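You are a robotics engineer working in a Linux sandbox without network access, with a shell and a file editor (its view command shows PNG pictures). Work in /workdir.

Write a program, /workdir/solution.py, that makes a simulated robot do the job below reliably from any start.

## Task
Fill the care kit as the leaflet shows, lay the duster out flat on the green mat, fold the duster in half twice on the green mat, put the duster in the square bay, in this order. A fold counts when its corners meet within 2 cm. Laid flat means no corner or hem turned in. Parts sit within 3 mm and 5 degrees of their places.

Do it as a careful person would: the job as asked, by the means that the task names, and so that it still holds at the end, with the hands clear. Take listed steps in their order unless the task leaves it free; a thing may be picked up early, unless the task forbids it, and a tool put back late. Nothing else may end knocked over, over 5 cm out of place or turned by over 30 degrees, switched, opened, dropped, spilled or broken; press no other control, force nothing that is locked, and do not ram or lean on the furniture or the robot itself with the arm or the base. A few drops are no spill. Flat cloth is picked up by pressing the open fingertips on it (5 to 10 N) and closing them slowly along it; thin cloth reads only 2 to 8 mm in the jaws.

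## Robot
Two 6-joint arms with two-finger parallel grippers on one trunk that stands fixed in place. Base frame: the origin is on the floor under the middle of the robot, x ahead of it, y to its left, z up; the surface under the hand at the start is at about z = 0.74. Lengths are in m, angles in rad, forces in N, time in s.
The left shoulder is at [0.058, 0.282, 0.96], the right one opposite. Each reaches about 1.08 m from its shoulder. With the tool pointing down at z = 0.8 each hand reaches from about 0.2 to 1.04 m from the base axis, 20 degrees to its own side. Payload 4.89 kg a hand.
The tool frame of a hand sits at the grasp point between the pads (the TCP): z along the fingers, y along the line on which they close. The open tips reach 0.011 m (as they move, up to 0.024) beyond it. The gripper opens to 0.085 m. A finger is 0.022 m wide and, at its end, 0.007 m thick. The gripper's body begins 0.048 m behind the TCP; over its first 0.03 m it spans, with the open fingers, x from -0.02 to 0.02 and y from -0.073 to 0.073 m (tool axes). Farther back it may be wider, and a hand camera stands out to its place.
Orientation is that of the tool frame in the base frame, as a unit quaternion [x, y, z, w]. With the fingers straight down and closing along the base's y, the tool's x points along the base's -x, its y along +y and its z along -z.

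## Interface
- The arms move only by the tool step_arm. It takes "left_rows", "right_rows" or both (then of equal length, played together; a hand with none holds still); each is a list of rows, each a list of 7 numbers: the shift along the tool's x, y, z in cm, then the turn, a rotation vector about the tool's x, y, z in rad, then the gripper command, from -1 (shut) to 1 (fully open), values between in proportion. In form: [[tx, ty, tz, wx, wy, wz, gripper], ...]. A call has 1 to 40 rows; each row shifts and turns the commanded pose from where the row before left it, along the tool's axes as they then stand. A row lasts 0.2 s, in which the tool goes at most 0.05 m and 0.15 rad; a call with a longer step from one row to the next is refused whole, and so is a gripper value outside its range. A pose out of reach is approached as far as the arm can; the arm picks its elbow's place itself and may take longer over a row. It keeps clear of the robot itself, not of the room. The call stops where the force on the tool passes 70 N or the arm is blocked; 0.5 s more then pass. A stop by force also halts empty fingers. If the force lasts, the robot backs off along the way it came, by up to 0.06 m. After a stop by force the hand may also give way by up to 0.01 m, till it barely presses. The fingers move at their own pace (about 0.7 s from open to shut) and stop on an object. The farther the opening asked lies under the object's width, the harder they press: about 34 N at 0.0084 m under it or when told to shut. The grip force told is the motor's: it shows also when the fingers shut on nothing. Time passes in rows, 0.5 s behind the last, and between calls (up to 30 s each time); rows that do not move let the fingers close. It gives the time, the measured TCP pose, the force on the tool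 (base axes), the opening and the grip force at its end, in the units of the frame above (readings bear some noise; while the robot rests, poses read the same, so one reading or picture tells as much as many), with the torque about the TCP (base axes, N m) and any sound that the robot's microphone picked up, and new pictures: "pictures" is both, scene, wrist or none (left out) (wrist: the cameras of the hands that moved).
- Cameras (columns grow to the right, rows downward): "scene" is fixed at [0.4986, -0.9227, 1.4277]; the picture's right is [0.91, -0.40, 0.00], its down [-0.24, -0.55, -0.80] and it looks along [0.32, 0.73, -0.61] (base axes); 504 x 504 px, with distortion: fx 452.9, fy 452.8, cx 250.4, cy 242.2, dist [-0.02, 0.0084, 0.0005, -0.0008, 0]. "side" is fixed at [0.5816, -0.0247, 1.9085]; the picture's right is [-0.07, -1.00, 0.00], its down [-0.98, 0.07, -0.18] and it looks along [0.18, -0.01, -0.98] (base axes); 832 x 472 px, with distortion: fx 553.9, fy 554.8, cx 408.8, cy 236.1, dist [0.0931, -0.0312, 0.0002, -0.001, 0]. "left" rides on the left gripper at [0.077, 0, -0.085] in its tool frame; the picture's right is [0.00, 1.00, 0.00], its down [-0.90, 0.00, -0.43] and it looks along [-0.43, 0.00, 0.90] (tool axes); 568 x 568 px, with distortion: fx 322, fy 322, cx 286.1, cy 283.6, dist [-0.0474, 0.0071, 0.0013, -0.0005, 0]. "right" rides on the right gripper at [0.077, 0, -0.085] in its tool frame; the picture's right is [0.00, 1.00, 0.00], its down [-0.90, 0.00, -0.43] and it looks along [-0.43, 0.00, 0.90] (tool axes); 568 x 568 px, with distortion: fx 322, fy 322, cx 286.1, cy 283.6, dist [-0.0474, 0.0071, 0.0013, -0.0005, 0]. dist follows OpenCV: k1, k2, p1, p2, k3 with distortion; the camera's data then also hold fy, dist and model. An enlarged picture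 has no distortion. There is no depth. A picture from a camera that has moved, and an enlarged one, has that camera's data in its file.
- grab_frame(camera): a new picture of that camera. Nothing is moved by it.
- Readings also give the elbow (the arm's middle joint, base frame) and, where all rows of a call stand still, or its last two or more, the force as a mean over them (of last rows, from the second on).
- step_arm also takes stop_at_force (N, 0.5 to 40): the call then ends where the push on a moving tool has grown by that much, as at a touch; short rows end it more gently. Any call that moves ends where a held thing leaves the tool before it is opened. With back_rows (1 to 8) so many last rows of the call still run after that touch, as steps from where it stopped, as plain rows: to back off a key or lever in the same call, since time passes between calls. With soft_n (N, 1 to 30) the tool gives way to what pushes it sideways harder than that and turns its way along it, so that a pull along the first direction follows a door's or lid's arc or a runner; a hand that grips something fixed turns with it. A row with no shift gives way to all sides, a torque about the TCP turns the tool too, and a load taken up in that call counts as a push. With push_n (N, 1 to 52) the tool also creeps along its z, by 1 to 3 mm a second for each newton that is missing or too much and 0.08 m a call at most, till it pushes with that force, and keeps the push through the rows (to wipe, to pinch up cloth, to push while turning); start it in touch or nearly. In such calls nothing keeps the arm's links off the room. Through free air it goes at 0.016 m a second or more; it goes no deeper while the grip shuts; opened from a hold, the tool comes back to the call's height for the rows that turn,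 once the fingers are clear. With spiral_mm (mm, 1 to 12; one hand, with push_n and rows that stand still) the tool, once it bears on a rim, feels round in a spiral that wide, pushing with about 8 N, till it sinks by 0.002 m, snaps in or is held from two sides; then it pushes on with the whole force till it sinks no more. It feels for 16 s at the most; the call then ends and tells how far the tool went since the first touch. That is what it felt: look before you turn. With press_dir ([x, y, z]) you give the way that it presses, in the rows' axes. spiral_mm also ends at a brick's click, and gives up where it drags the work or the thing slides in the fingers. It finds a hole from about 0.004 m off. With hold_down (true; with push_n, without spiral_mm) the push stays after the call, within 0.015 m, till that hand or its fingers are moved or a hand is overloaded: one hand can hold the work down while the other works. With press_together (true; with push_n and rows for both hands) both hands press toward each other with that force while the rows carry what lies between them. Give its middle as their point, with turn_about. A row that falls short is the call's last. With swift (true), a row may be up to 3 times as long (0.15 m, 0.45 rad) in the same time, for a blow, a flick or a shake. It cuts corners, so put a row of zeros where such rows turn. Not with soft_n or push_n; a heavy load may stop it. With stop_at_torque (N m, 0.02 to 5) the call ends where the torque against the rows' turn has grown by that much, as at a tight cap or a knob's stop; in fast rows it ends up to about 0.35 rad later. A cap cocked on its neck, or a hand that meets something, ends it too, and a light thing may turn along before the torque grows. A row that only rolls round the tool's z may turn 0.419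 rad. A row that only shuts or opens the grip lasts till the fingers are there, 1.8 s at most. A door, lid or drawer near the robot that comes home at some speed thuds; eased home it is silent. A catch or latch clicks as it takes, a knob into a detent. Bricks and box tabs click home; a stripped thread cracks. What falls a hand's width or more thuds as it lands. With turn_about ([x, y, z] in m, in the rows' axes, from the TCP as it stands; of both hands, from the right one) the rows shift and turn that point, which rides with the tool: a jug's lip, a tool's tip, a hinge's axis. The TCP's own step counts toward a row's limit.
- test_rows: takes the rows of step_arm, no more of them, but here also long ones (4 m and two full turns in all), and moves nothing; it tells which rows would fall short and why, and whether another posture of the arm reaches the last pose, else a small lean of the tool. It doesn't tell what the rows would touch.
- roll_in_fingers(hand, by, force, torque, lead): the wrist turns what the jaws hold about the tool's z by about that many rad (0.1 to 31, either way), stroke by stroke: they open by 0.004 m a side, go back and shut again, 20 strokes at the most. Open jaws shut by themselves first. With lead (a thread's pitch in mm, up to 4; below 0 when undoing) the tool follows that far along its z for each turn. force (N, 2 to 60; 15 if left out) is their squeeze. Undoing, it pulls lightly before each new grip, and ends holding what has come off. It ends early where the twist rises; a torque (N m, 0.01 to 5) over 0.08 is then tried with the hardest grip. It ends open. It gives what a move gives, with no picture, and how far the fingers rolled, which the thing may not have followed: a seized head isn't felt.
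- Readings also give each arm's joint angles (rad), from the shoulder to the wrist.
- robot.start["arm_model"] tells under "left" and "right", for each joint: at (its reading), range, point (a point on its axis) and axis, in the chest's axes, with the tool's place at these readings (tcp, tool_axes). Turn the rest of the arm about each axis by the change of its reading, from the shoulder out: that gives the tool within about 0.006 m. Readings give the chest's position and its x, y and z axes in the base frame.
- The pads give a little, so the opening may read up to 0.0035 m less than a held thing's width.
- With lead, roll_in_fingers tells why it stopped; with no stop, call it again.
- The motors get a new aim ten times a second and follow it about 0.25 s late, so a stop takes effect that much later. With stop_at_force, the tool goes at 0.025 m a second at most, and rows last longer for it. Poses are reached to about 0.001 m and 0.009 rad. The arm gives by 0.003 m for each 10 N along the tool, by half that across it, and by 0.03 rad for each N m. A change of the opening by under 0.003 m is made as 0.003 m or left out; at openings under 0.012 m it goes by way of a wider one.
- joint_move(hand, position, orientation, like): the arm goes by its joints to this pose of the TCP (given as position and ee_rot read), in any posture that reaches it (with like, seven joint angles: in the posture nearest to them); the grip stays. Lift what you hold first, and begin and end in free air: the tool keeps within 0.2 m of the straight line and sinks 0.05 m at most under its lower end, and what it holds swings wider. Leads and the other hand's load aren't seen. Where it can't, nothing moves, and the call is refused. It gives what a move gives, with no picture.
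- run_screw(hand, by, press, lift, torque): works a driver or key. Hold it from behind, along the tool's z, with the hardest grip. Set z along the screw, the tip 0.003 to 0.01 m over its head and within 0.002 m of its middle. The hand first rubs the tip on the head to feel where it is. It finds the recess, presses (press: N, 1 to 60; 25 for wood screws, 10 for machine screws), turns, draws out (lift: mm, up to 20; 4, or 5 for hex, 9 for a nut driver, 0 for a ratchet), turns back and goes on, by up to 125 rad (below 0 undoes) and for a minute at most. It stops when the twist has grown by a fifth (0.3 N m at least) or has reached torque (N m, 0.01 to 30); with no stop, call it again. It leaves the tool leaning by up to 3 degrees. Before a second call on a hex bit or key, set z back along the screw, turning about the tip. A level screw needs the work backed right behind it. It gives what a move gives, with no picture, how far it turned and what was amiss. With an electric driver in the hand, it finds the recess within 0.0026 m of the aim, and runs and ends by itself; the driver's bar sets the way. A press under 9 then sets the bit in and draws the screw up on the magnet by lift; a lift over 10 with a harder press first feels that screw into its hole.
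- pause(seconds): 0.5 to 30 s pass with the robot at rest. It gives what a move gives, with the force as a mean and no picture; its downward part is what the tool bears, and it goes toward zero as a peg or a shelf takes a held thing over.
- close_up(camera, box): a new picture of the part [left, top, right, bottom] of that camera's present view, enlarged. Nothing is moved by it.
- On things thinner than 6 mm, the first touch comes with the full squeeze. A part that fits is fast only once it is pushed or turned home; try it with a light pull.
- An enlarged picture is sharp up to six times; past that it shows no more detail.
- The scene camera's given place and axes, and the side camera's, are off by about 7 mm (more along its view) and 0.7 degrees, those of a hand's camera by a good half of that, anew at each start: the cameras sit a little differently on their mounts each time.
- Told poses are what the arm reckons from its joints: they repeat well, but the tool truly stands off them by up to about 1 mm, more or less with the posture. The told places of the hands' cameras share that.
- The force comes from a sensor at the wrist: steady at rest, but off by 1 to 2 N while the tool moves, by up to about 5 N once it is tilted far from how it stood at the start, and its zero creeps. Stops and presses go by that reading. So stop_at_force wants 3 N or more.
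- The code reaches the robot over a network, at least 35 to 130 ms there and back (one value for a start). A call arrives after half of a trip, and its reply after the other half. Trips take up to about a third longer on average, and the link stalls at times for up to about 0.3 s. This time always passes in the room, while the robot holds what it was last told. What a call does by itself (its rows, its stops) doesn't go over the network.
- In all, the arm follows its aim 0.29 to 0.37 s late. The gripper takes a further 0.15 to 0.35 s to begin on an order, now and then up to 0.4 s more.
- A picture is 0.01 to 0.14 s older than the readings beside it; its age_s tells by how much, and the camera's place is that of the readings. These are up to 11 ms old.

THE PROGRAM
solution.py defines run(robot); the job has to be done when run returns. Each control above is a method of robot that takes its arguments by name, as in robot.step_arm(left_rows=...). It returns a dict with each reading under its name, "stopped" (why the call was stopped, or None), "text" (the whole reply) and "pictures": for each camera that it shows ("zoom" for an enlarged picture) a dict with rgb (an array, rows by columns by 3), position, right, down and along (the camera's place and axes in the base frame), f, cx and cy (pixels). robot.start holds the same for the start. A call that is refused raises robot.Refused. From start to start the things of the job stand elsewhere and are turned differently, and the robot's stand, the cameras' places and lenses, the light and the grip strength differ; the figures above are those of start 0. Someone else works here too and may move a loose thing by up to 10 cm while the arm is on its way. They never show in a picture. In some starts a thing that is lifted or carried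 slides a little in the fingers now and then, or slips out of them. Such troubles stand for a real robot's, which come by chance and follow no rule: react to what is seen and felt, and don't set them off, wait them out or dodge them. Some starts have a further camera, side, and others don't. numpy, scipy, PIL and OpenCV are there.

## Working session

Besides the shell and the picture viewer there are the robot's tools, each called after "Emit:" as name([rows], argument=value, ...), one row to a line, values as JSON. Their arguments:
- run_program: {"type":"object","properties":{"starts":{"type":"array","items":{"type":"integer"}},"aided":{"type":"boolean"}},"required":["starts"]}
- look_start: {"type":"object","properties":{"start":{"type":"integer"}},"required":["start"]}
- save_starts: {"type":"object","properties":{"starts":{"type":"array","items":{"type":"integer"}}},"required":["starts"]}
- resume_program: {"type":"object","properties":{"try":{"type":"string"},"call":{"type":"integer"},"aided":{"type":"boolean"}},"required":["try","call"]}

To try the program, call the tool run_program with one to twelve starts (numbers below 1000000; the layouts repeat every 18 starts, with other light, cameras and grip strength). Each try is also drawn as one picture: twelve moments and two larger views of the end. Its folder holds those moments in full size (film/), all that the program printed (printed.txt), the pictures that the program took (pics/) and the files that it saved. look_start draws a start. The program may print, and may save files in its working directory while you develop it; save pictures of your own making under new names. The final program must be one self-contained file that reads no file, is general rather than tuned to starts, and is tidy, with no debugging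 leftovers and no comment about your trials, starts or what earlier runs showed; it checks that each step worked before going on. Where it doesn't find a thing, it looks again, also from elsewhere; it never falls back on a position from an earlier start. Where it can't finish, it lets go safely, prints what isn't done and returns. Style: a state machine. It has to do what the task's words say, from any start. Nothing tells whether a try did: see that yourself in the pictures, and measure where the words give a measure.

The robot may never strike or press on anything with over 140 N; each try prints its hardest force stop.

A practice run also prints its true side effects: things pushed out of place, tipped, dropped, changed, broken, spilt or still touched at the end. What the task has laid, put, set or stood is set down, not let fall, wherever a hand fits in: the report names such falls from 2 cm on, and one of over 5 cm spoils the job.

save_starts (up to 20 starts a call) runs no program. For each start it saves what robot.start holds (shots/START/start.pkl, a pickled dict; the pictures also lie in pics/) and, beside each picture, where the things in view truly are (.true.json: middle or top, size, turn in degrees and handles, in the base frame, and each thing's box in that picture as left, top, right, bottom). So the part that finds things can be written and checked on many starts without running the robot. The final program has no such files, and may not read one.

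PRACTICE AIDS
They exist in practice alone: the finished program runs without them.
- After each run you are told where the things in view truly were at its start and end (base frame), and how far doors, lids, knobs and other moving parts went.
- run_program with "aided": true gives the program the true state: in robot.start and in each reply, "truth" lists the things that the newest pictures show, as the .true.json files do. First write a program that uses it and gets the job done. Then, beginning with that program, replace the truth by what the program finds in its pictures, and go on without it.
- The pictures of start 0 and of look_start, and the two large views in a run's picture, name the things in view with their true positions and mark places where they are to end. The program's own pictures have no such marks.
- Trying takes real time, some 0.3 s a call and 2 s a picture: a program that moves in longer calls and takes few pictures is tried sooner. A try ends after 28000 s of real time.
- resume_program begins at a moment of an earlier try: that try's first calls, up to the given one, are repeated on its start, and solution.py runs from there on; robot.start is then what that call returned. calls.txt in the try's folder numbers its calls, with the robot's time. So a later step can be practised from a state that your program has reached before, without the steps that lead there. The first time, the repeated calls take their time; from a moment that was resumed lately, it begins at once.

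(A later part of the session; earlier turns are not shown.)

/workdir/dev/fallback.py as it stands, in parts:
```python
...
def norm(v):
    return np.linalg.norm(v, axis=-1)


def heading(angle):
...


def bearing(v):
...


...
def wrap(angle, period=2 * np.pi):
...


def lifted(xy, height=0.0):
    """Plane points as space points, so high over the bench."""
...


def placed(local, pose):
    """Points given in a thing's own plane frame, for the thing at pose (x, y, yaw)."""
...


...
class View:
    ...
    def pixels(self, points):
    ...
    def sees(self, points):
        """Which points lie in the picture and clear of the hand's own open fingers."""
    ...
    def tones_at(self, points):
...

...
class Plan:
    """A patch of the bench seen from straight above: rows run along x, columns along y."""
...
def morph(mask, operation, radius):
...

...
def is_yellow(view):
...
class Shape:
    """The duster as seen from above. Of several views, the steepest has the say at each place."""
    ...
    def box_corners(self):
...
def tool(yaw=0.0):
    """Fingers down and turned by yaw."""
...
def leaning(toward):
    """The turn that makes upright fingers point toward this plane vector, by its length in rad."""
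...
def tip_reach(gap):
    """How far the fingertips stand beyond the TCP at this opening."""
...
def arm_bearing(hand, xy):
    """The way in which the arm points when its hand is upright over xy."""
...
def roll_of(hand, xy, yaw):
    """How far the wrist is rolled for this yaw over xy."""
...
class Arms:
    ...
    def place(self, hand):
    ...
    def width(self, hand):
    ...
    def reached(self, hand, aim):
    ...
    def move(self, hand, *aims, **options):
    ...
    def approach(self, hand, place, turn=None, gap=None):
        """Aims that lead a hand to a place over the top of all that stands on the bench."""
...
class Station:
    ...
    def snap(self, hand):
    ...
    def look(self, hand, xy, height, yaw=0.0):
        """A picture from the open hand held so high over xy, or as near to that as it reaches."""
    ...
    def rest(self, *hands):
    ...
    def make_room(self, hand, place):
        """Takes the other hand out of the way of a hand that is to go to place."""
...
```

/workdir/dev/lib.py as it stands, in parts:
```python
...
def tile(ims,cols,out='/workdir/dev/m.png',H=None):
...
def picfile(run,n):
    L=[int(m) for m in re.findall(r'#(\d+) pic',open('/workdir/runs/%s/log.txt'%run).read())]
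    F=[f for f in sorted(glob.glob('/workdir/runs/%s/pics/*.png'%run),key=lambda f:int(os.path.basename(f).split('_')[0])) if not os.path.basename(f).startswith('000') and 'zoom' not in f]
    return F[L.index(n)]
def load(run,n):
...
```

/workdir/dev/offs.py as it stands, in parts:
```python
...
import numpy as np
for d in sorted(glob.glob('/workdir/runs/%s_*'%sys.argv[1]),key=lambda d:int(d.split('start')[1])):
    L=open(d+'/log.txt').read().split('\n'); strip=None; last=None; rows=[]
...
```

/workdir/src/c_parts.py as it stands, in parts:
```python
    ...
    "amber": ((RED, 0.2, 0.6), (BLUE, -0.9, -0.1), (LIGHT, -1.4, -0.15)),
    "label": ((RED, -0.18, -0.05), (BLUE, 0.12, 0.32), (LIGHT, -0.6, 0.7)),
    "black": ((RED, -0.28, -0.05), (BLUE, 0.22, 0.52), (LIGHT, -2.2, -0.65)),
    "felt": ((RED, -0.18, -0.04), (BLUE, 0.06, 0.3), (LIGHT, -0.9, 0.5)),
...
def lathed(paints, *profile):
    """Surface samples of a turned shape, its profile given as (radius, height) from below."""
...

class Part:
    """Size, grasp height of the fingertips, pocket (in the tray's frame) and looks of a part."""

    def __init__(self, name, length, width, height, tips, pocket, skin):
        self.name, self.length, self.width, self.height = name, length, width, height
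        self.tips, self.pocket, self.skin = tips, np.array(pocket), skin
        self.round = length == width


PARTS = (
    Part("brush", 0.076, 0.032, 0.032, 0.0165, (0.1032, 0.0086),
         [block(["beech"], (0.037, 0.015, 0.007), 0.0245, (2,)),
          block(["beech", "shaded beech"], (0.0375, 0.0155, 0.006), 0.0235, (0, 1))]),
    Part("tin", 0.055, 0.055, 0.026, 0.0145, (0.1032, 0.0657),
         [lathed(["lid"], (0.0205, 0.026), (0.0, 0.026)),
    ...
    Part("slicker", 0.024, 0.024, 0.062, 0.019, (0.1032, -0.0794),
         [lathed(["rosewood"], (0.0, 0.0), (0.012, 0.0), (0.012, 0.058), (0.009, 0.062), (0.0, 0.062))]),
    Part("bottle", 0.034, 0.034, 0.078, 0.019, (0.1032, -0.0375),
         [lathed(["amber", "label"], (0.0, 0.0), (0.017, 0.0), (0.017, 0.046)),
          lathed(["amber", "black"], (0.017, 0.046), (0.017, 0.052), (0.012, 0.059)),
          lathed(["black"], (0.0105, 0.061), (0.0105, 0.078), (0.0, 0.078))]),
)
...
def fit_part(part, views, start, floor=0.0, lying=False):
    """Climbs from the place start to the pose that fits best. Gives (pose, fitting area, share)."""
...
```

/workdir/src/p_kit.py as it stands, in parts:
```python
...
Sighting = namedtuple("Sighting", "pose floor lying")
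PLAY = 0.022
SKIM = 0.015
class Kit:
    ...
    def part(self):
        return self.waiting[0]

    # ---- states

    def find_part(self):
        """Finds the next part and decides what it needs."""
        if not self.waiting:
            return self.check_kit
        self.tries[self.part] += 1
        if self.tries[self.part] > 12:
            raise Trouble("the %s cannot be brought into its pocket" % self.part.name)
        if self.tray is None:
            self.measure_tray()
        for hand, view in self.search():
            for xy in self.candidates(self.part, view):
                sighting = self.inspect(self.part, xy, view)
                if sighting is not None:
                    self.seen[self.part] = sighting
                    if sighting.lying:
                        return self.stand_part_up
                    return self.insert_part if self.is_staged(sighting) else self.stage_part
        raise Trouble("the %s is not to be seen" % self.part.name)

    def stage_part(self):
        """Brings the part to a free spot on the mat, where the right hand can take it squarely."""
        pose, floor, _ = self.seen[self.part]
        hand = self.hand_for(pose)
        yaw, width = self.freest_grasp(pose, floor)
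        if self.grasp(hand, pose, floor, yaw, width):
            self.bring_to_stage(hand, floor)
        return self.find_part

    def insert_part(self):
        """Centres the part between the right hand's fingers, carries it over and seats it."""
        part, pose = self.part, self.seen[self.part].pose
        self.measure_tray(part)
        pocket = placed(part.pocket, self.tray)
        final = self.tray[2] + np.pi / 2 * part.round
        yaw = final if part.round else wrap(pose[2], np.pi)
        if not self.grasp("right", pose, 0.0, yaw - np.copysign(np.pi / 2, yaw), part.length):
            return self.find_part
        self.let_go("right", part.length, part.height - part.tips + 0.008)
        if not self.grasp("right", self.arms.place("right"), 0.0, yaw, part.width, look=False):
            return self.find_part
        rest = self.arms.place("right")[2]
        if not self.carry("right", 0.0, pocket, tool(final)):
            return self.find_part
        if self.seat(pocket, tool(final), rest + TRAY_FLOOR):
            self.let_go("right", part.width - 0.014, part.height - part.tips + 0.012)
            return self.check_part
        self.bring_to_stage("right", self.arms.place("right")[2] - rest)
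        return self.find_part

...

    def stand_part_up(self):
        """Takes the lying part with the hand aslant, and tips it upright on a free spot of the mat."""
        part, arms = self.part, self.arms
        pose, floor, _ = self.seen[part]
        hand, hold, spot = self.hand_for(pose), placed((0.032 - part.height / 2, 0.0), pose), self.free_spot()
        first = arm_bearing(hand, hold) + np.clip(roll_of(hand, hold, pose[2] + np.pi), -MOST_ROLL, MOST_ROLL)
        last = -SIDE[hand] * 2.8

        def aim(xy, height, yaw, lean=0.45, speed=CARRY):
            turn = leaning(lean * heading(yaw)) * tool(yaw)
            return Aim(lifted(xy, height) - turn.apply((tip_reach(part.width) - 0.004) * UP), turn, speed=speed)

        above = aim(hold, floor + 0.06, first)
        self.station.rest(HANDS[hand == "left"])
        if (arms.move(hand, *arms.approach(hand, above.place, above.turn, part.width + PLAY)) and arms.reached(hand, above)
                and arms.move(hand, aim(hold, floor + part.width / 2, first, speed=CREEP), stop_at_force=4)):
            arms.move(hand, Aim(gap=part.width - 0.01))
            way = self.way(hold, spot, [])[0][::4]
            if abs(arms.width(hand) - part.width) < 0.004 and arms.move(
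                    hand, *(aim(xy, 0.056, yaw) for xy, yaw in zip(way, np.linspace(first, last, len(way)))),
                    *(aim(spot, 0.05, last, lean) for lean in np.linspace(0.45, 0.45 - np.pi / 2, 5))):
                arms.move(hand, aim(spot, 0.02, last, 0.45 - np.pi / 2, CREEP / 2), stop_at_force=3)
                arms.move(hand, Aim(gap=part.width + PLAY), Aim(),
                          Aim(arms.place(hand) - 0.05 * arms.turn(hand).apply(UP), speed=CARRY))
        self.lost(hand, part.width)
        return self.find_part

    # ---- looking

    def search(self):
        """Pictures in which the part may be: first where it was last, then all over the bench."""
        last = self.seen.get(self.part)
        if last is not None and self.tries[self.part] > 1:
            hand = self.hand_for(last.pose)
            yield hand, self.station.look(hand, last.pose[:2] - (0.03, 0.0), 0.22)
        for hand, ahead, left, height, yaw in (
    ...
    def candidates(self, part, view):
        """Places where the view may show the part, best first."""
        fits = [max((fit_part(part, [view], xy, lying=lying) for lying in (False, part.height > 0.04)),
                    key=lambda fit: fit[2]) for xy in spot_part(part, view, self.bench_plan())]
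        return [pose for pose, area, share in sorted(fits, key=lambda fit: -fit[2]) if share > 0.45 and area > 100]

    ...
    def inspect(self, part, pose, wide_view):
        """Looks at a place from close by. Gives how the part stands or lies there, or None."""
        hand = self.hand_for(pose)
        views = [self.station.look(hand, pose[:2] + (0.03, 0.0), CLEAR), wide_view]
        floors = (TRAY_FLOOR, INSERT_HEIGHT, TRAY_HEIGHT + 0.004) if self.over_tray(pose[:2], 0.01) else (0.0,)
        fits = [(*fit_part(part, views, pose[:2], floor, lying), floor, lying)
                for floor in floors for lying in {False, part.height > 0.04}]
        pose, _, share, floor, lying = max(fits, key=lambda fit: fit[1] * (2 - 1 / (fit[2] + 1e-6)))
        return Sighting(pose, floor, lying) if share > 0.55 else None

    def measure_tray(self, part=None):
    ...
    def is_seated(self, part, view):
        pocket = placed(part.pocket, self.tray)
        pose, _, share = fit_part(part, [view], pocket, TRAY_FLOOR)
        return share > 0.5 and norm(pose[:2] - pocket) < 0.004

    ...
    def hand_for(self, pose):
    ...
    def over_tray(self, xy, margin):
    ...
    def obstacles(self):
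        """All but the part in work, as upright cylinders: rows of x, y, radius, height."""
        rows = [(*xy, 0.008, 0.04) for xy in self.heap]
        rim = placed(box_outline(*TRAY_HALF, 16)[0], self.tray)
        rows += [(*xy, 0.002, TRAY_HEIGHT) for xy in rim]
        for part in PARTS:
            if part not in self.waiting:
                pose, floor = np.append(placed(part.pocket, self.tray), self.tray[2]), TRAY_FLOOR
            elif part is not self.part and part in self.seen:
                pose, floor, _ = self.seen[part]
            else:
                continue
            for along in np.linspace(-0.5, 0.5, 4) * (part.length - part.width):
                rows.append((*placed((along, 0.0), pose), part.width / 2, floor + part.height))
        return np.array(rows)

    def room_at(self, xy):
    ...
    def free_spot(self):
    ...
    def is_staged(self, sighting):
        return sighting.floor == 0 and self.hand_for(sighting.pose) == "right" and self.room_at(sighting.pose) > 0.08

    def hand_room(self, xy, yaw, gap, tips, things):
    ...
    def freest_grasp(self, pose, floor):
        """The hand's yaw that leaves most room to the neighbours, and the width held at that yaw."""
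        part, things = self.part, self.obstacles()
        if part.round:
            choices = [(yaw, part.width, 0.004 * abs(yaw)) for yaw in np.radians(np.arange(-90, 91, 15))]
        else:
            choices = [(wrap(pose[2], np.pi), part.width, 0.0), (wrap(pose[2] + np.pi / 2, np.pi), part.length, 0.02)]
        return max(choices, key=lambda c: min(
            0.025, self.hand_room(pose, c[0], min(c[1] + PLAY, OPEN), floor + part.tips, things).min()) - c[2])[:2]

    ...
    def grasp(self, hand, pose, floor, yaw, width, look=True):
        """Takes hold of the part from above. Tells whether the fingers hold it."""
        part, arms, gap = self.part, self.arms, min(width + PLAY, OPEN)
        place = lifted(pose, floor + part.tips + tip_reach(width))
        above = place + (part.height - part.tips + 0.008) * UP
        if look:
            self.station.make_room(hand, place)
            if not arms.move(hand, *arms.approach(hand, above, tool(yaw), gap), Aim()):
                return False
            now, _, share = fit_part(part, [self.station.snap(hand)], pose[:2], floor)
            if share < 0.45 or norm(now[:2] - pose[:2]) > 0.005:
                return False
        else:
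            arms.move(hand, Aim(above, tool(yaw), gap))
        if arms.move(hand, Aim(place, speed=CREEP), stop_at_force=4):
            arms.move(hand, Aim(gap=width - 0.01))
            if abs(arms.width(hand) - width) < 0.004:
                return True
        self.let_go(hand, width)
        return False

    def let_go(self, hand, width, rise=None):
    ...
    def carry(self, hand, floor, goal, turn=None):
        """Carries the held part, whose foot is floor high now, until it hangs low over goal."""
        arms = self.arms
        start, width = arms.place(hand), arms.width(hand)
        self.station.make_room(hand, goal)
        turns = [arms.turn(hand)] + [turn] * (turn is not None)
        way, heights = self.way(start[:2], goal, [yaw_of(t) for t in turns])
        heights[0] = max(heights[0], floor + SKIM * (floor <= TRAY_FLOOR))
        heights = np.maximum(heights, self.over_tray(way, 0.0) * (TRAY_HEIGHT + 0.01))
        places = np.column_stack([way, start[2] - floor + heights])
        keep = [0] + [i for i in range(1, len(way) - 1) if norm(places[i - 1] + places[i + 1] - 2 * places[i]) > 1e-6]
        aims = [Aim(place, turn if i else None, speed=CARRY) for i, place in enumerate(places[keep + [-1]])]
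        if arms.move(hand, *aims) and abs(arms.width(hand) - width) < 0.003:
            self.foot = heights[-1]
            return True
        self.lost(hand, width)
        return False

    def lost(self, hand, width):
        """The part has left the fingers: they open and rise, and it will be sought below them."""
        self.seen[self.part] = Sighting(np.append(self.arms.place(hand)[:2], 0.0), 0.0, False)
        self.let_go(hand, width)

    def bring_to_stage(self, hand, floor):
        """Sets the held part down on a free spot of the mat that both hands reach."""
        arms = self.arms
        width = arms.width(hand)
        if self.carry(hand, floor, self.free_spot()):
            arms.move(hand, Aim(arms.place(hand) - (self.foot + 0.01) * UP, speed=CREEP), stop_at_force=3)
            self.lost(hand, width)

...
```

```bash
cd /workdir; cp src/p_kit.py dev/p_kit_old4.py; python3 - <<'E'
import re
def sub(f,a,b,n=1):
    s=open(f).read(); assert s.count(a)>=1,(f,a); open(f,'w').write(s.replace(a,b) if n==0 else s.replace(a,b,n))
f='src/c_parts.py'
sub(f,'''    "label": ((RED, -0.18, -0.05), (BLUE, 0.12, 0.32), (LIGHT, -0.6, 0.7)),\n''','')
sub(f,'''         [lathed(["amber", "label"], (0.0, 0.0), (0.017, 0.0), (0.017, 0.046)),
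          lathed(["amber", "black"], (0.017, 0.046), (0.017, 0.052), (0.012, 0.059)),
''','''         [lathed(["amber"], (0.0, 0.0), (0.017, 0.0), (0.017, 0.01)),
          lathed(["amber"], (0.017, 0.048), (0.017, 0.052), (0.011, 0.06)),
''')
sub(f,'''class Part:
    """Size, grasp height of the fingertips, pocket (in the tray's frame) and looks of a part."""

    def __init__(self, name, length, width, height, tips, pocket, skin):
        self.name, self.length, self.width, self.height = name, length, width, height
        self.tips, self.pocket, self.skin = tips, np.array(pocket), skin
        self.round = length == width
''','''class Part:
    """Size, grasp height of the fingertips, pocket (in the tray's frame) and looks of a part."""

    def __init__(self, name, length, width, height, tips, pocket, skin, grooved=False):
        self.name, self.length, self.width, self.height = name, length, width, height
        self.tips, self.pocket, self.skin, self.grooved = tips, np.array(pocket), skin, grooved
        self.round = length == width
        self.postures = (False, True) if height > length else (False,)

    def toppled(self):
        """The measures of the part when it lies on its side."""
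        return Part(self.name, self.height, self.width, self.width, self.width / 2 - 0.006, self.pocket, [])
''')
sub(f,'''(0.009, 0.062), (0.0, 0.062))]),''','''(0.009, 0.062), (0.0, 0.062))], grooved=True),''')
s=open(f).read()
s+='''

def grooves_ahead(part, view, pose, floor):
    """Whether the upper, grooved half of a lying part is the one that its yaw points to."""
    along, aside = np.meshgrid(np.linspace(-0.42, 0.42, 104) * part.height, np.linspace(-0.35, 0.35, 9) * part.width)
    points = lifted(placed(np.stack([along, aside], -1), pose), floor + 0.9 * part.width)
    back, ahead = np.split(np.abs(np.gradient(view.tones_at(points) @ LIGHT, axis=1)).mean(0), 2)
    return ahead.sum() > back.sum()
'''
open(f,'w').write(s)

f='src/p_kit.py'
sub(f,'''        return self.waiting[0]

''','''        return self.waiting[0]

    @property
    def body(self):
        """The measures of the part in work, as it now stands or lies."""
        return self.part.toppled() if self.seen[self.part].lying else self.part

''')
sub(f,'''                    if sighting.lying:
                        return self.stand_part_up
                    return self.insert_part if self.is_staged(sighting) else self.stage_part
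''','''                    if not self.is_staged(sighting):
                        return self.stage_part
                    return self.stand_part_up if sighting.lying else self.insert_part
''')
sub(f,"self.tries[self.part] > 12","self.tries[self.part] > 16")
sub(f,'''        if self.grasp(hand, pose, floor, yaw, width):
            self.bring_to_stage(hand, floor)
''','''        if self.grasp(hand, pose, floor, yaw, width, look=not floor):
            self.bring_to_stage(hand, min(floor, TRAY_FLOOR))
''')
sub(f,'''        self.bring_to_stage("right", self.arms.place("right")[2] - rest)
''','''        self.bring_to_stage("right", TRAY_FLOOR)
''')
a=open(f).read(); i=a.index('    def stand_part_up'); j=a.index('    # ---- looking')
a=a[:i]+'''    def stand_part_up(self):
        """Takes the lying part with the right hand aslant, and tips it upright on a free spot of the mat."""
        part, arms, pose = self.part, self.arms, self.seen[self.part].pose
        hold, spot = placed((0.032 - part.height / 2, 0.0), pose), self.free_spot()
        first = arm_bearing("right", hold) + np.clip(roll_of("right", hold, pose[2] + np.pi), -MOST_ROLL, MOST_ROLL)
        last = 2.8

        def aim(xy, height, yaw, lean=0.45, speed=CARRY):
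            turn = leaning(lean * heading(yaw)) * tool(yaw)
            return Aim(lifted(xy, height) - turn.apply((tip_reach(part.width) - 0.004) * UP), turn, speed=speed)

        above = aim(hold, 0.06, first)
        self.station.rest("left")
        if (arms.move("right", *arms.approach("right", above.place, above.turn, part.width + PLAY)) and arms.reached("right", above)
                and arms.move("right", aim(hold, part.width / 2, first, speed=CREEP), stop_at_force=4)):
            arms.move("right", Aim(gap=part.width - 0.01))
            way = zip(np.linspace(hold, spot, 6), np.linspace(first, last, 6), np.linspace(0.025, 0.04, 6))
            if abs(arms.width("right") - part.width) < 0.004 and arms.move(
                    "right", *(aim(xy, height, yaw) for xy, yaw, height in way),
                    *(aim(spot, 0.055, last, lean) for lean in np.linspace(0.45, 0.45 - np.pi / 2, 5))):
                arms.move("right", aim(spot, 0.02, last, 0.45 - np.pi / 2, CREEP / 2), stop_at_force=3)
                arms.move("right", Aim(gap=part.width + PLAY), Aim(),
                          Aim(arms.place("right") - 0.05 * arms.turn("right").apply(UP), speed=CARRY))
        self.lost("right", part.width)
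        return self.find_part

'''+a[j:]
open(f,'w').write(a)
sub(f,"for lying in (False, part.height > 0.04)),","for lying in part.postures),")
sub(f,"if share > 0.45 and area > 100]","if share > 0.43 and area > 100]")
sub(f,'''        floors = (TRAY_FLOOR, INSERT_HEIGHT, TRAY_HEIGHT + 0.004) if self.over_tray(pose[:2], 0.01) else (0.0,)
        fits = [(*fit_part(part, views, pose[:2], floor, lying), floor, lying)
                for floor in floors for lying in {False, part.height > 0.04}]
        pose, _, share, floor, lying = max(fits, key=lambda fit: fit[1] * (2 - 1 / (fit[2] + 1e-6)))
        return Sighting(pose, floor, lying) if share > 0.55 else None
''','''        floors = (0.0,)
        if self.over_tray(pose[:2], 0.02):
            views.append(self.station.look(hand, pose[:2] + (0.0, 0.03), CLEAR, np.pi / 2))
            floors = (0.0, TRAY_FLOOR, INSERT_HEIGHT, TRAY_HEIGHT + 0.004)[int(self.over_tray(pose[:2], 0.0)):]
        fits = [(*fit_part(part, views, pose[:2], floor, lying), floor, lying) for floor in floors for lying in part.postures]
        pose, _, share, floor, lying = max(fits, key=lambda fit: fit[2])
        if lying and part.grooved and not grooves_ahead(part, views[0], pose, floor):
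            pose[2] += np.pi
        return Sighting(pose, floor, lying) if share > 0.48 else None
''')
sub(f,"norm(pose[:2] - pocket) < 0.004","norm(pose[:2] - pocket) < 0.006")
sub(f,'''        rows += [(*xy, 0.002, TRAY_HEIGHT) for xy in rim]
''','''        step = placed(np.linspace((INSERT_EDGE, -0.1), (INSERT_EDGE, 0.1), 16), self.tray)
        rows += [(*xy, 0.002, TRAY_HEIGHT) for xy in rim] + [(*xy, 0.0, INSERT_HEIGHT) for xy in step]
''')
sub(f,'''        return sighting.floor == 0 and self.hand_for(sighting.pose) == "right" and self.room_at(sighting.pose) > 0.08
''','''        pose, floor, lying = sighting
        return (floor == 0 and self.hand_for(pose) == "right" and self.room_at(pose) > 0.08
                and (not lying or norm(pose[:2] - self.free_spot()) < 0.07))
''')
sub(f,'''        """The hand's yaw that leaves most room to the neighbours, and the width held at that yaw."""
        part, things = self.part, self.obstacles()
        if part.round:
            choices = [(yaw, part.width, 0.004 * abs(yaw)) for yaw in np.radians(np.arange(-90, 91, 15))]
''','''        """The hand's yaw that leaves most room to the neighbours, and the width held at that yaw.

        Where it can, it holds across the way to go: should the part slip out, no finger then runs into it.
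        """
        part, things, going = self.body, self.obstacles(), bearing(self.free_spot() - pose[:2])
        if part.round:
            choices = [(yaw, part.width, 0.004 * abs(wrap(yaw - going, np.pi))) for yaw in np.radians(np.arange(-105, 106, 15))]
''')
sub(f,'''        part, things = self.part, self.obstacles()
        best = None''','''        part, things = self.body, self.obstacles()
        best = None''')
sub(f,"part, arms, gap = self.part, self.arms, min(width + PLAY, OPEN)","part, arms, gap = self.body, self.arms, min(width + PLAY, OPEN)")
sub(f,'''        if look:
            self.station.make_room(hand, place)
            if not arms.move(hand, *arms.approach(hand, above, tool(yaw), gap), Aim()):
                return False
            now, _, share = fit_part(part, [self.station.snap(hand)], pose[:2], floor)
            if share < 0.45 or norm(now[:2] - pose[:2]) > 0.005:
                return False
        else:
            arms.move(hand, Aim(above, tool(yaw), gap))
        if arms.move(hand, Aim(place, speed=CREEP), stop_at_force=4):
            arms.move(hand, Aim(gap=width - 0.01))
''','''        self.station.make_room(hand, place)
        far = norm(arms.place(hand) - above) > 0.02
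        if not arms.move(hand, *arms.approach(hand, above, tool(yaw), gap) * far, Aim(above, tool(yaw), gap)):
            return False
        if look:
            now, _, share = fit_part(self.part, [self.station.snap(hand)], pose[:2], floor, self.seen[self.part].lying)
            if share < 0.43 or norm(now[:2] - pose[:2]) > 0.005:
                return False
        free = arms.move(hand, Aim(place, speed=CREEP), stop_at_force=4)
        if free or floor and arms.place(hand)[2] < above[2] - 0.013:
            arms.move(hand, Aim(arms.place(hand) + 0.001 * (not free) * UP, gap=width - 0.01))
''')
sub(f,"self.over_tray(way, 0.0) * (TRAY_HEIGHT + 0.01))","self.over_tray(way, self.body.length / 2) * (TRAY_HEIGHT + SKIM + 0.002))")
sub(f,'''        """The part has left the fingers: they open and rise, and it will be sought below them."""
        self.seen[self.part] = Sighting(np.append(self.arms.place(hand)[:2], 0.0), 0.0, False)
        self.let_go(hand, width)
''','''        """The part has left the fingers: they open and rise, and it will be sought below them."""
        here = self.arms.place(hand)[:2]
        self.seen[self.part] = Sighting(np.append(here, 0.0), 0.0, False)
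        self.let_go(hand, width)
        if self.over_tray(here, 0.03):
            self.tray = None
''')
E
sed -n '/def carry/,/def lost/p' src/p_kit.py; cat > dev/t1.py <<'E'
exec(open('/workdir/dev/lib.py').read())
v=load('060_start100',138); S=PARTS[2]
pose,a,sh=fit_part(S,[v],(0.754,-0.18),0.0,True); print(pose,sh,grooves_ahead(S,v,pose,0.0)); pose[2]+=np.pi; print(grooves_ahead(S,v,pose,0.0))
along, aside = np.meshgrid(np.linspace(-0.42, 0.42, 104) * S.height, np.linspace(-0.35, 0.35, 9) * S.width)
points = lifted(placed(np.stack([along, aside], -1), pose), 0.9 * S.width)
print([x.sum() for x in np.split(np.abs(np.gradient(v.tones_at(points) @ LIGHT, axis=1)).mean(0), 2)])
E
python3 dev/t1.py
```

```text
    def carry(self, hand, floor, goal, turn=None):
        """Carries the held part, whose foot is floor high now, until it hangs low over goal."""
        arms = self.arms
        start, width = arms.place(hand), arms.width(hand)
        self.station.make_room(hand, goal)
        turns = [arms.turn(hand)] + [turn] * (turn is not None)
        way, heights = self.way(start[:2], goal, [yaw_of(t) for t in turns])
        heights[0] = max(heights[0], floor + SKIM * (floor <= TRAY_FLOOR))
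        heights = np.maximum(heights, self.over_tray(way, self.body.length / 2) * (TRAY_HEIGHT + SKIM + 0.002))
        places = np.column_stack([way, start[2] - floor + heights])
        keep = [0] + [i for i in range(1, len(way) - 1) if norm(places[i - 1] + places[i + 1] - 2 * places[i]) > 1e-6]
        aims = [Aim(place, turn if i else None, speed=CARRY) for i, place in enumerate(places[keep + [-1]])]
        if arms.move(hand, *aims) and abs(arms.width(hand) - width) < 0.003:
            self.foot = heights[-1]
            return True
        self.lost(hand, width)
        return False

    def lost(self, hand, width):
[ 0.7548 -0.1787  5.9625] 0.7749907059972625 False
True
[np.float64(0.37622172302669943), np.float64(2.9315418013268046)]
```

```bash
cd /workdir; sed -i 's/Aim(arms.place(hand) - (self.foot + 0.01) \* UP, speed=CREEP)/Aim(arms.place(hand) - (self.foot + 0.03) * UP, speed=CREEP)/' src/p_kit.py; cat > dev/t4.py <<'E'
exec(open('/workdir/dev/lib.py').read())
ims=[]
def relief(shape,view,margin=0.016):
    plan=Plan((0,0),*(shape.half-margin),0.001); pts=lifted(placed(plan.xy,shape.pose),0.008)
    light=view.tones_at(pts)@LIGHT; seen=morph(view.sees(pts),cv2.MORPH_ERODE,6)
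    r=(ndimage.gaussian_filter(light,4)-ndimage.gaussian_filter(light,1))*seen
    return r,seen
for run in sys.argv[2:]:
  for d in sorted(glob.glob('/workdir/runs/%s_*'%run),key=lambda d:int(d.split('start')[1])):
    L=open(d+'/log.txt').read().split('\n'); name=d.split('/')[-1]
    for i,l in enumerate(L):
        if re.match(sys.argv[1],l):
            ns=[]
            for k in range(i-1,0,-1):
                m=re.search(r'#(\d+) pic',L[k])
                if m: ns.append(int(m.group(1)))
                if re.match(r'\w+\(\)',L[k]) : break
            vs=[load(name,n) for n in ns[::-1]]; s=Shape(vs,Plan((0.8,0),0.32,0.75,0.002)); row=[]; out=[]
            for v in vs:
                r,seen=relief(s,v); row.append(cv2.resize(np.dstack([128+r*1500]*3).clip(0,255),(116,116))); out.append('%.3f/%d'%(np.percentile(np.abs(r),99.5),(r>0.03).sum()))
            print(name,l[:12],out); im=np.hstack(row+[np.zeros((116,116,3))]*(5-len(row)))[:,:580].astype(np.uint8).copy(); cv2.putText(im,name[9:],(2,14),0,0.5,(255,0,0),1); ims.append(im)
tile(ims,3)
E
python3 dev/t4.py 'check_packet|check_bay|check_strip' 060
```

```text
060_start97 check_strip( ['0.017/0', '0.019/0', '0.019/0', '0.018/2', '0.019/0']
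060_start97 check_packet ['0.094/776', '0.140/827', '0.116/790', '0.239/774', '0.139/765']
060_start97 check_bay()  ['0.104/760']
060_start99 check_strip( ['0.017/0', '0.018/0', '0.019/14', '0.019/10', '0.020/21']
060_start99 check_packet ['0.026/3', '0.025/6', '0.025/0', '0.025/12', '0.027/11']
060_start99 check_bay()  ['0.018/0']
060_start100 check_strip( ['0.018/5', '0.019/0', '0.021/25', '0.018/1', '0.018/4']
060_start100 check_packet ['0.025/0', '0.025/1', '0.027/6', '0.022/0', '0.025/0']
060_start100 check_bay()  ['0.020/0']
060_start101 check_strip( ['0.022/1', '0.021/7', '0.019/0', '0.024/7', '0.022/3']
060_start101 check_packet ['0.019/0', '0.021/1', '0.021/3', '0.021/0', '0.023/0']
060_start101 check_bay()  ['0.019/1']
060_start102 check_strip( ['0.015/0', '0.017/0', '0.018/0', '0.021/0', '0.020/0']
060_start102 check_packet ['0.466/492', '0.025/4', '0.025/8', '0.028/30', '0.026/17', '0.030/29']
060_start102 check_bay()  ['0.034/43']
060_start103 check_strip( ['0.020/13', '0.023/18', '0.021/10', '0.022/7', '0.022/1']
060_start103 check_packet ['0.021/0', '0.024/2', '0.022/0', '0.024/5', '0.023/2']
060_start103 check_bay()  ['0.019/0']
060_start104 check_strip( ['0.020/5', '0.021/4', '0.024/29', '0.020/0', '0.022/24']
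060_start104 check_packet ['0.020/0', '0.022/0', '0.022/0', '0.021/0', '0.022/3']
060_start104 check_bay()  ['0.021/0']
060_start105 check_strip( ['0.020/0', '0.021/19', '0.020/5', '0.020/10', '0.020/0']
060_start105 check_packet ['0.025/1', '0.026/6', '0.025/0', '0.023/2', '0.022/0']
060_start105 check_bay()  ['0.028/16']
060_start106 check_strip( ['0.018/0', '0.018/0', '0.020/0', '0.019/0', '0.020/0']
060_start106 check_packet ['0.133/1171', '0.202/1129', '0.130/1079', '0.343/1163', '0.288/1078']
060_start106 check_bay()  ['0.028/44']
060_start107 check_strip( ['0.018/0', '0.021/5', '0.021/0', '0.021/2', '0.020/0']
060_start107 check_packet ['0.225/246', '0.483/669', '0.021/0', '0.020/0', '0.020/0']
060_start107 check_bay()  ['0.019/10']
```

View /workdir/dev/m.png

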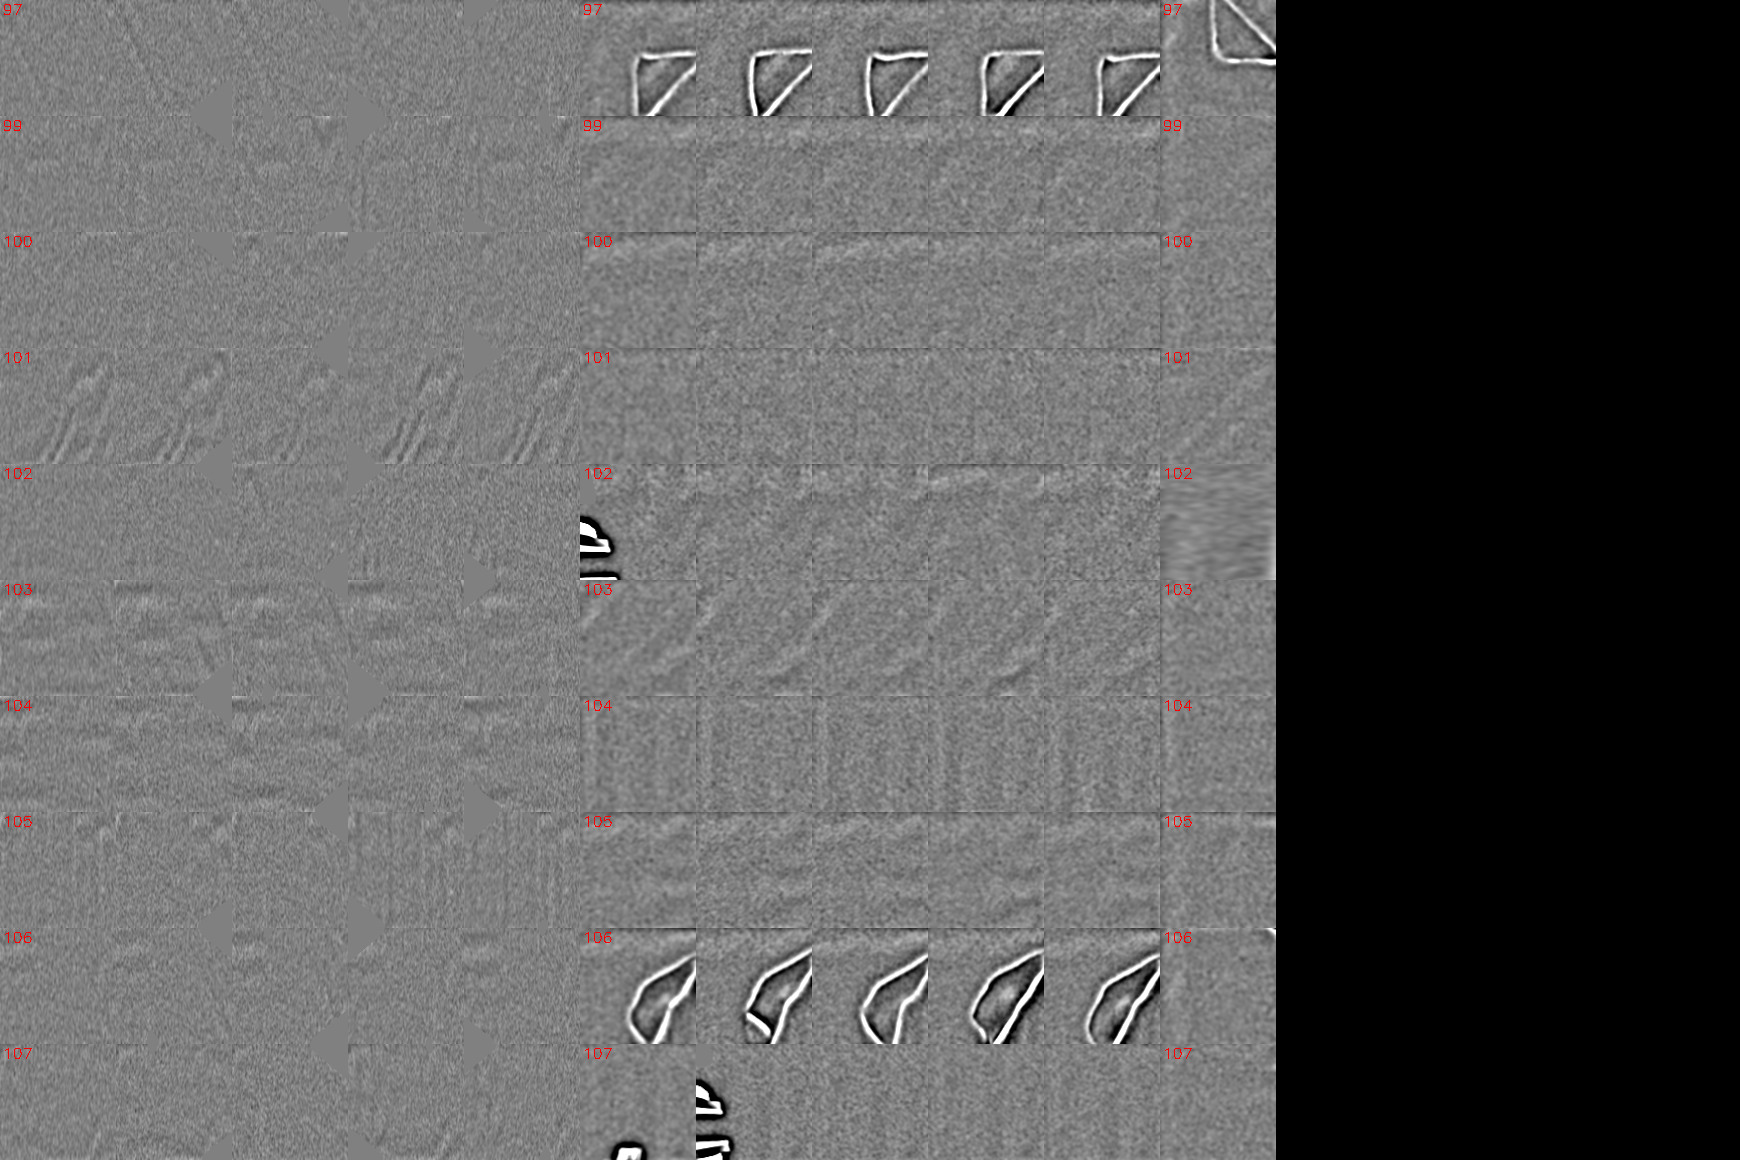

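```bash
cd /workdir; for s in 102 107; do grep -B8 -A14 "^fold_again" runs/060_start$s/log.txt | cut -c1-330; echo; done; grep -h "TEXT" runs/060_*/log.txt | cut -c1-200 | sort | uniq -c | sort -rn | head -30
```

```text
   #298 t=640/1187 feed_into_jaws<fold_again  r[0.55, -0.0305, 0.7448] F[-3.4, 0.7, 0.3] w2.6 
   #299 t=646/1212 rest<feed_into_jaws<fold_again  l[0.6191, 0.3415, 0.9791] F[-0.1, -0.5, -0.6] w80.3 
feed_into_jaws() -> True
   #300 t=654/1258 follow<carry<fold_again  r[0.7848, -0.0304, 0.7731] F[0.6, -1.0, 4.0] w2.9 
carry({right:(([0.5272, -0.03],0.012,[1.25, 0.0001]),([0.5671, -0.03],0.06423,[0.75, 0.0]),([0.6432, -0.03],0.1189,[0.0, 0.0]),([0.7146, -0.03],0.05947,[-0.35, -0.0]),([0.7761, -0.03],0.02,[-0.35, -0.0]),([0.7761, -0.03],0.011,[-0.35, -0.0]))}) -> True
   #301 t=655/1264 slip_off<fold_again  r[0.7843, -0.0305, 0.7732] F[0.3, -0.5, 2.6] w15.7 
   #302 t=657/1272 slip_off<fold_again  r[0.806, -0.0307, 0.7981] F[-0.8, 0.7, 2.0] w15.7 
   TEXT right hand out of reach, approached as far as the arm can: row 5 (row 5: joint 3 at its end (1 is at the shoulder); short by 0.006 m and 0.0 rad)
fold_again() -> cp
   #303 t=658/1273 look<look_at<find  r[0.8042, -0.032, 0.8258] F[-0.6, -0.4, 1.8] w15.7 
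   TEXT right hand out of reach, approached as far as the arm can: row 1 (row 1: joint 3 at its end (1 is at the shoulder); short by 0.01 m and 0.0 rad)
   #304 pic right tin[0.884, -0.303, 0.758] brush[0.884, -0.359, 0.761] bottle[0.884, -0.405, 0.784] slicker[0.884, -0.447, 0.776] tray[0.78, -0.369, 0.751]
   #305 t=660/1277 look<look_at<find  r[0.8018, -0.0326, 0.8502] F[0.3, -0.4, 2.0] w85.1 
   TEXT right hand out of reach, approached as far as the arm can: row 2 (row 2: joint 3 at its end (1 is at the shoulder); short by 0.025 m and 0.0 rad)
   #306 pic right tin[0.884, -0.303, 0.758] brush[0.884, -0.359, 0.761] bottle[0.884, -0.405, 0.784] slicker[0.884, -0.447, 0.776] tray[0.78, -0.369, 0.751]
SHAPE 7  area 0.268 open 0.26 top 0.763 box [0.73, -0.0292, -0.0156] [159.0, 148.0] flaw 4 cuts [5, 5, 1, 1] D [4, 14, 5, 9, 9, 8] corners [[0.799, 0.041, 0.743], [0.801, 0.041, 0.747], [0.808, 0.038, 0.743], [0.794, 0.039, 0.744]]
   #307 t=660/1280 look<look_at_corners<lac  r[0.8004, -0.0334, 0.8618] F[0.2, 0.2, 2.2] w85.1 
   TEXT right hand out of reach, approached as far as the arm can: row 1 (row 1: joint 3 at its end (1 is at the shoulder); short by 0.013 m and 0.0 rad)
   #308 pic right tin[0.884, -0.303, 0.758] brush[0.884, -0.359, 0.761] bottle[0.884, -0.405, 0.784] slicker[0.884, -0.447, 0.776] tray[0.78, -0.369, 0.751]
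   #309 t=666/1287 look<look_at_corners<lac  r[0.7064, -0.0496, 0.8898] F[0.2, -0.1, 0.7] w85.1 
   #310 pic right tin[0.884, -0.303, 0.758] brush[0.884, -0.359, 0.761] bottle[0.884, -0.405, 0.784] slicker[0.884, -0.447, 0.776] tray[0.78, -0.369, 0.751]
   #311 t=669/1292 rest<make_room<look<look_at_corners  r[0.6214, -0.4592, 0.9816] F[-0.4, 0.7, 0.5] w85.1 
   #312 t=673/1298 look<look_at_corners<lac  l[0.7538, -0.0079, 0.8892] F[0.2, 0.1, -0.4] w85.1 

   #323 t=741/1537 feed_into_jaws<fold_again  r[0.5522, 0.019, 0.7446] F[-6.9, 2.6, 2.4] w2.4 
   #324 t=746/1556 rest<feed_into_jaws<fold_again  l[0.6199, 0.4898, 0.9791] F[-1.3, -0.9, -0.8] w80.5 
feed_into_jaws() -> True
   #325 t=755/1599 follow<carry<fold_again  r[0.7852, 0.0198, 0.7739] F[-0.1, -1.0, -2.5] w2.4 
carry({right:(([0.5293, 0.0193],0.012,[1.25, 0.002]),([0.5689, 0.0194],0.06389,[0.75, 0.0012]),([0.6447, 0.0195],0.1183,[0.0, 0.0]),([0.7157, 0.0196],0.05916,[-0.35, -0.0006]),([0.777, 0.0197],0.02,[-0.35, -0.0006]),([0.777, 0.0197],0.011,[-0.35, -0.0006]))}) -> True
   #326 t=756/1605 slip_off<fold_again  r[0.7853, 0.0198, 0.774] F[-0.4, -1.1, -2.2] w16.5 
   #327 t=757/1609 slip_off<fold_again  r[0.7884, 0.0187, 0.7799] F[-0.5, -1.2, -2.5] w16.5 
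   TEXT right hand out of reach, approached as far as the arm can: row 2 (row 2: joint 3 at its end (1 is at the shoulder); short by 0.009 m and 0.0 rad)
fold_again() -> cp
   #328 t=758/1614 rest<make_room<look<look_at  r[0.7866, 0.0181, 0.8107] F[0.2, -0.3, -2.6] w16.5 
   TEXT right hand out of reach, approached as far as the arm can: row 2 (row 2: joint 3 at its end (1 is at the shoulder); short by 0.032 m and 0.0 rad)
   #329 t=762/1620 look<look_at<find  l[0.7198, 0.0729, 1.0641] F[-1.1, 0.9, -0.3] w85.3 
   TEXT left hand out of reach, approached as far as the arm can: row 13 (row 13: the arm would meet the other arm; short by 0.034 m and 0.0 rad)
   #330 pic left tin[0.885, -0.154, 0.758] brush[0.884, -0.211, 0.761] bottle[0.885, -0.257, 0.784] slicker[0.884, -0.299, 0.776] tray[0.781, -0.22, 0.751]
SHAPE 9  area 0.249 open 0.26 top 0.757 box [0.7345, 0.0207, -0.0077] [150.0, 150.0] flaw 16 cuts [1, 3, 4] D [5, 5, 15, 12, 11, 16] corners [[0.809, 0.092, 0.75], [0.81, 0.087, 0.749], [0.799, 0.091, 0.745], [0.797, 0.094, 0.742]]
   #331 t=765/1625 rest<make_room<look<look_at_corners  l[0.6198, 0.4899, 0.9792] F[-0.8, 0.6, 0.5] w85.3 
   #332 t=766/1626 look<look_at_corners<lac  r[0.785, 0.0172, 0.8313] F[-1.1, -0.4, -2.5] w16.5 
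   TEXT right hand out of reach, approached as far as the arm can: row 1 (row 1: joint 3 at its end (1 is at the shoulder); short by 0.011 m and 0.0 rad)
   #333 pic right tin[0.885, -0.154, 0.758] brush[0.884, -0.211, 0.761] bottle[0.885, -0.257, 0.784] slicker[0.884, -0.299, 0.776] tray[0.781, -0.22, 0.751]
   #334 t=768/1628 look<look_at_corners<lac  r[0.7832, 0.0159, 0.8535] F[-0.4, -1.0, -2.2] w84.8 
   TEXT right hand out of reach, approached as far as the arm can: row 1 (row 1: joint 3 at its end (1 is at the shoulder); short by 0.022 m and 0.0 rad)
   #335 pic right tin[0.885, -0.154, 0.758] brush[0.884, -0.211, 0.761] bottle[0.885, -0.257, 0.784] slicker[0.884, -0.299, 0.776] tray[0.781, -0.22, 0.751]
   #336 t=772/1633 rest<make_room<look<look_at_corners  r[0.6194, -0.3101, 0.9796] F[-0.6, 0.1, -1.6] w84.8 

      2    TEXT right hand out of reach, approached as far as the arm can: row 22 (row 22: joint 3 at its end (1 is at the shoulder); short by 0.001 m and 0.122 rad)
      2    TEXT right hand out of reach, approached as far as the arm can: row 22 (row 22: joint 3 at its end (1 is at the shoulder); short by 0.0 m and 0.105 rad)
      1    TEXT right hand out of reach, approached as far as the arm can: row 5 (row 5: joint 3 at its end (1 is at the shoulder); short by 0.006 m and 0.0 rad)
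      1    TEXT right hand out of reach, approached as far as the arm can: row 23 (row 23: joint 3 at its end (1 is at the shoulder); short by 0.001 m and 0.07 rad)
      1    TEXT right hand out of reach, approached as far as the arm can: row 22 (row 22: joint 3 at its end (1 is at the shoulder); short by 0.001 m and 0.105 rad)
      1    TEXT right hand out of reach, approached as far as the arm can: row 22 (row 22: joint 3 at its end (1 is at the shoulder); short by 0.001 m and 0.07 rad)
      1    TEXT right hand out of reach, approached as far as the arm can: row 22 (row 22: joint 3 at its end (1 is at the shoulder); short by 0.0 m and 0.14 rad)
      1    TEXT right hand out of reach, approached as far as the arm can: row 21 (row 21: joint 3 at its end (1 is at the shoulder); short by 0.001 m and 0.07 rad)
      1    TEXT right hand out of reach, approached as far as the arm can: row 21 (row 21: joint 3 at its end (1 is at the shoulder); short by 0.0 m and 0.105 rad)
      1    TEXT right hand out of reach, approached as far as the arm can: row 2 (row 2: joint 3 at its end (1 is at the shoulder); short by 0.032 m and 0.0 rad)
      1    TEXT right hand out of reach, approached as far as the arm can: row 2 (row 2: joint 3 at its end (1 is at the shoulder); short by 0.025 m and 0.0 rad)
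      1    TEXT right hand out of reach, approached as far as the arm can: row 2 (row 2: joint 3 at its end (1 is at the shoulder); short by 0.009 m and 0.0 rad)
      1    TEXT right hand out of reach, approached as far as the arm can: row 1 (row 1: joint 3 at its end (1 is at the shoulder); short by 0.022 m and 0.0 rad)
      1    TEXT right hand out of reach, approached as far as the arm can: row 1 (row 1: joint 3 at its end (1 is at the shoulder); short by 0.013 m and 0.0 rad)
      1    TEXT right hand out of reach, approached as far as the arm can: row 1 (row 1: joint 3 at its end (1 is at the shoulder); short by 0.011 m and 0.0 rad)
      1    TEXT right hand out of reach, approached as far as the arm can: row 1 (row 1: joint 3 at its end (1 is at the shoulder); short by 0.01 m and 0.0 rad)
      1    TEXT left hand out of reach, approached as far as the arm can: row 13 (row 13: the arm would meet the other arm; short by 0.034 m and 0.0 rad)
```

```bash
cd /workdir; cat > dev/t5.py <<'E'
exec(open('/workdir/dev/lib.py').read())
def extent(view,corner):
    plan=Plan(corner.xy,0.035,0.035,0.0005); pts=lifted(plan.xy,0.001)
    y=view.at(view.pixels(pts),is_yellow(view).astype(np.float32))>0.5
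    out=-(plan.xy[y]-corner.xy)@corner.inward
    return np.sort(out)[-60] if view.sees(lifted(corner.xy)) and y.sum()>100 else np.nan
R=[]
for run in sys.argv[1:]:
  for d in sorted(glob.glob('/workdir/runs/%s_*'%run),key=lambda d:int(d.split('start')[1])):
    L=open(d+'/log.txt').read().split('\n'); name=d.split('/')[-1]
    for i,l in enumerate(L):
        if re.match(r'stretch\(\) -> fold_once',l):
            ns=[]
            for k in range(i-1,0,-1):
                m=re.search(r'#(\d+) pic',L[k])
                if m: ns.append(int(m.group(1)))
                if re.match(r'\w+\(\)',L[k]) : break
            K=np.array(ast.literal_eval(L[i-1].split('corners')[1].strip()))
            vs=[load(name,n) for n in ns[::-1]]; s=Shape(vs,Plan((0.8,0),0.32,0.75,0.002)); out=[]
            for c in s.box_corners():
                z=K[np.argmin(norm(K[:,:2]-c.xy)),2]-0.741
                steep=min(vs,key=lambda v:norm(v.place[:2]-c.xy)); w=vs[0]
                tan=((w.place[:2]-c.xy)@c.inward)/(w.place[2]-0.74)
                h=(extent(w,c)-extent(steep,c))/tan; R.append((z,h,c.cut,tan)); out.append('z%2.0f h%5.1f cut%.0f'%(1000*z,1000*h,1000*c.cut))
            print(name,' | '.join(out))
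R=np.array(R); R=R[~np.isnan(R[:,1])]; print(np.corrcoef(R.T)[0], np.std(R[:,1]-R[:,0]))
E
python3 dev/t5.py 060
```

```text
060_start97 z 7 h  3.2 cut3 | z 0 h -2.7 cut6 | z 0 h  1.1 cut2 | z 8 h  7.1 cut7
060_start99 z 0 h  3.2 cut4 | z 0 h  3.5 cut4 | z 0 h  7.0 cut4 | z 9 h 12.1 cut5
060_start100 z 0 h  0.1 cut1 | z 8 h  3.5 cut5 | z 0 h -1.0 cut1 | z 0 h  1.3 cut3
060_start101 z 4 h  4.4 cut2 | z15 h 11.7 cut10 | z 0 h  1.0 cut2 | z 4 h  4.3 cut2
060_start102 z 0 h  3.2 cut1 | z 1 h  6.9 cut9 | z 0 h  2.1 cut2 | z 0 h  1.8 cut6
060_start103 z 2 h  6.2 cut9 | z 9 h 10.7 cut8 | z 0 h  0.8 cut3 | z 7 h  5.6 cut1
060_start104 z 5 h  4.1 cut4 | z 0 h  1.2 cut2 | z 7 h  5.5 cut7 | z 2 h  3.6 cut1
060_start105 z 0 h  3.4 cut2 | z 9 h 17.1 cut8 | z 0 h  3.9 cut4 | z 0 h  2.6 cut1
060_start106 z 3 h  3.2 cut2 | z 0 h  1.7 cut6 | z 1 h  0.1 cut1 | z18 h 17.4 cut9
060_start107 z 0 h  1.2 cut4 | z 0 h -1.0 cut1 | z 0 h  3.6 cut7 | z 0 h  1.0 cut3
[1.     0.8141 0.5686 0.1536] 0.002682561953745335
```

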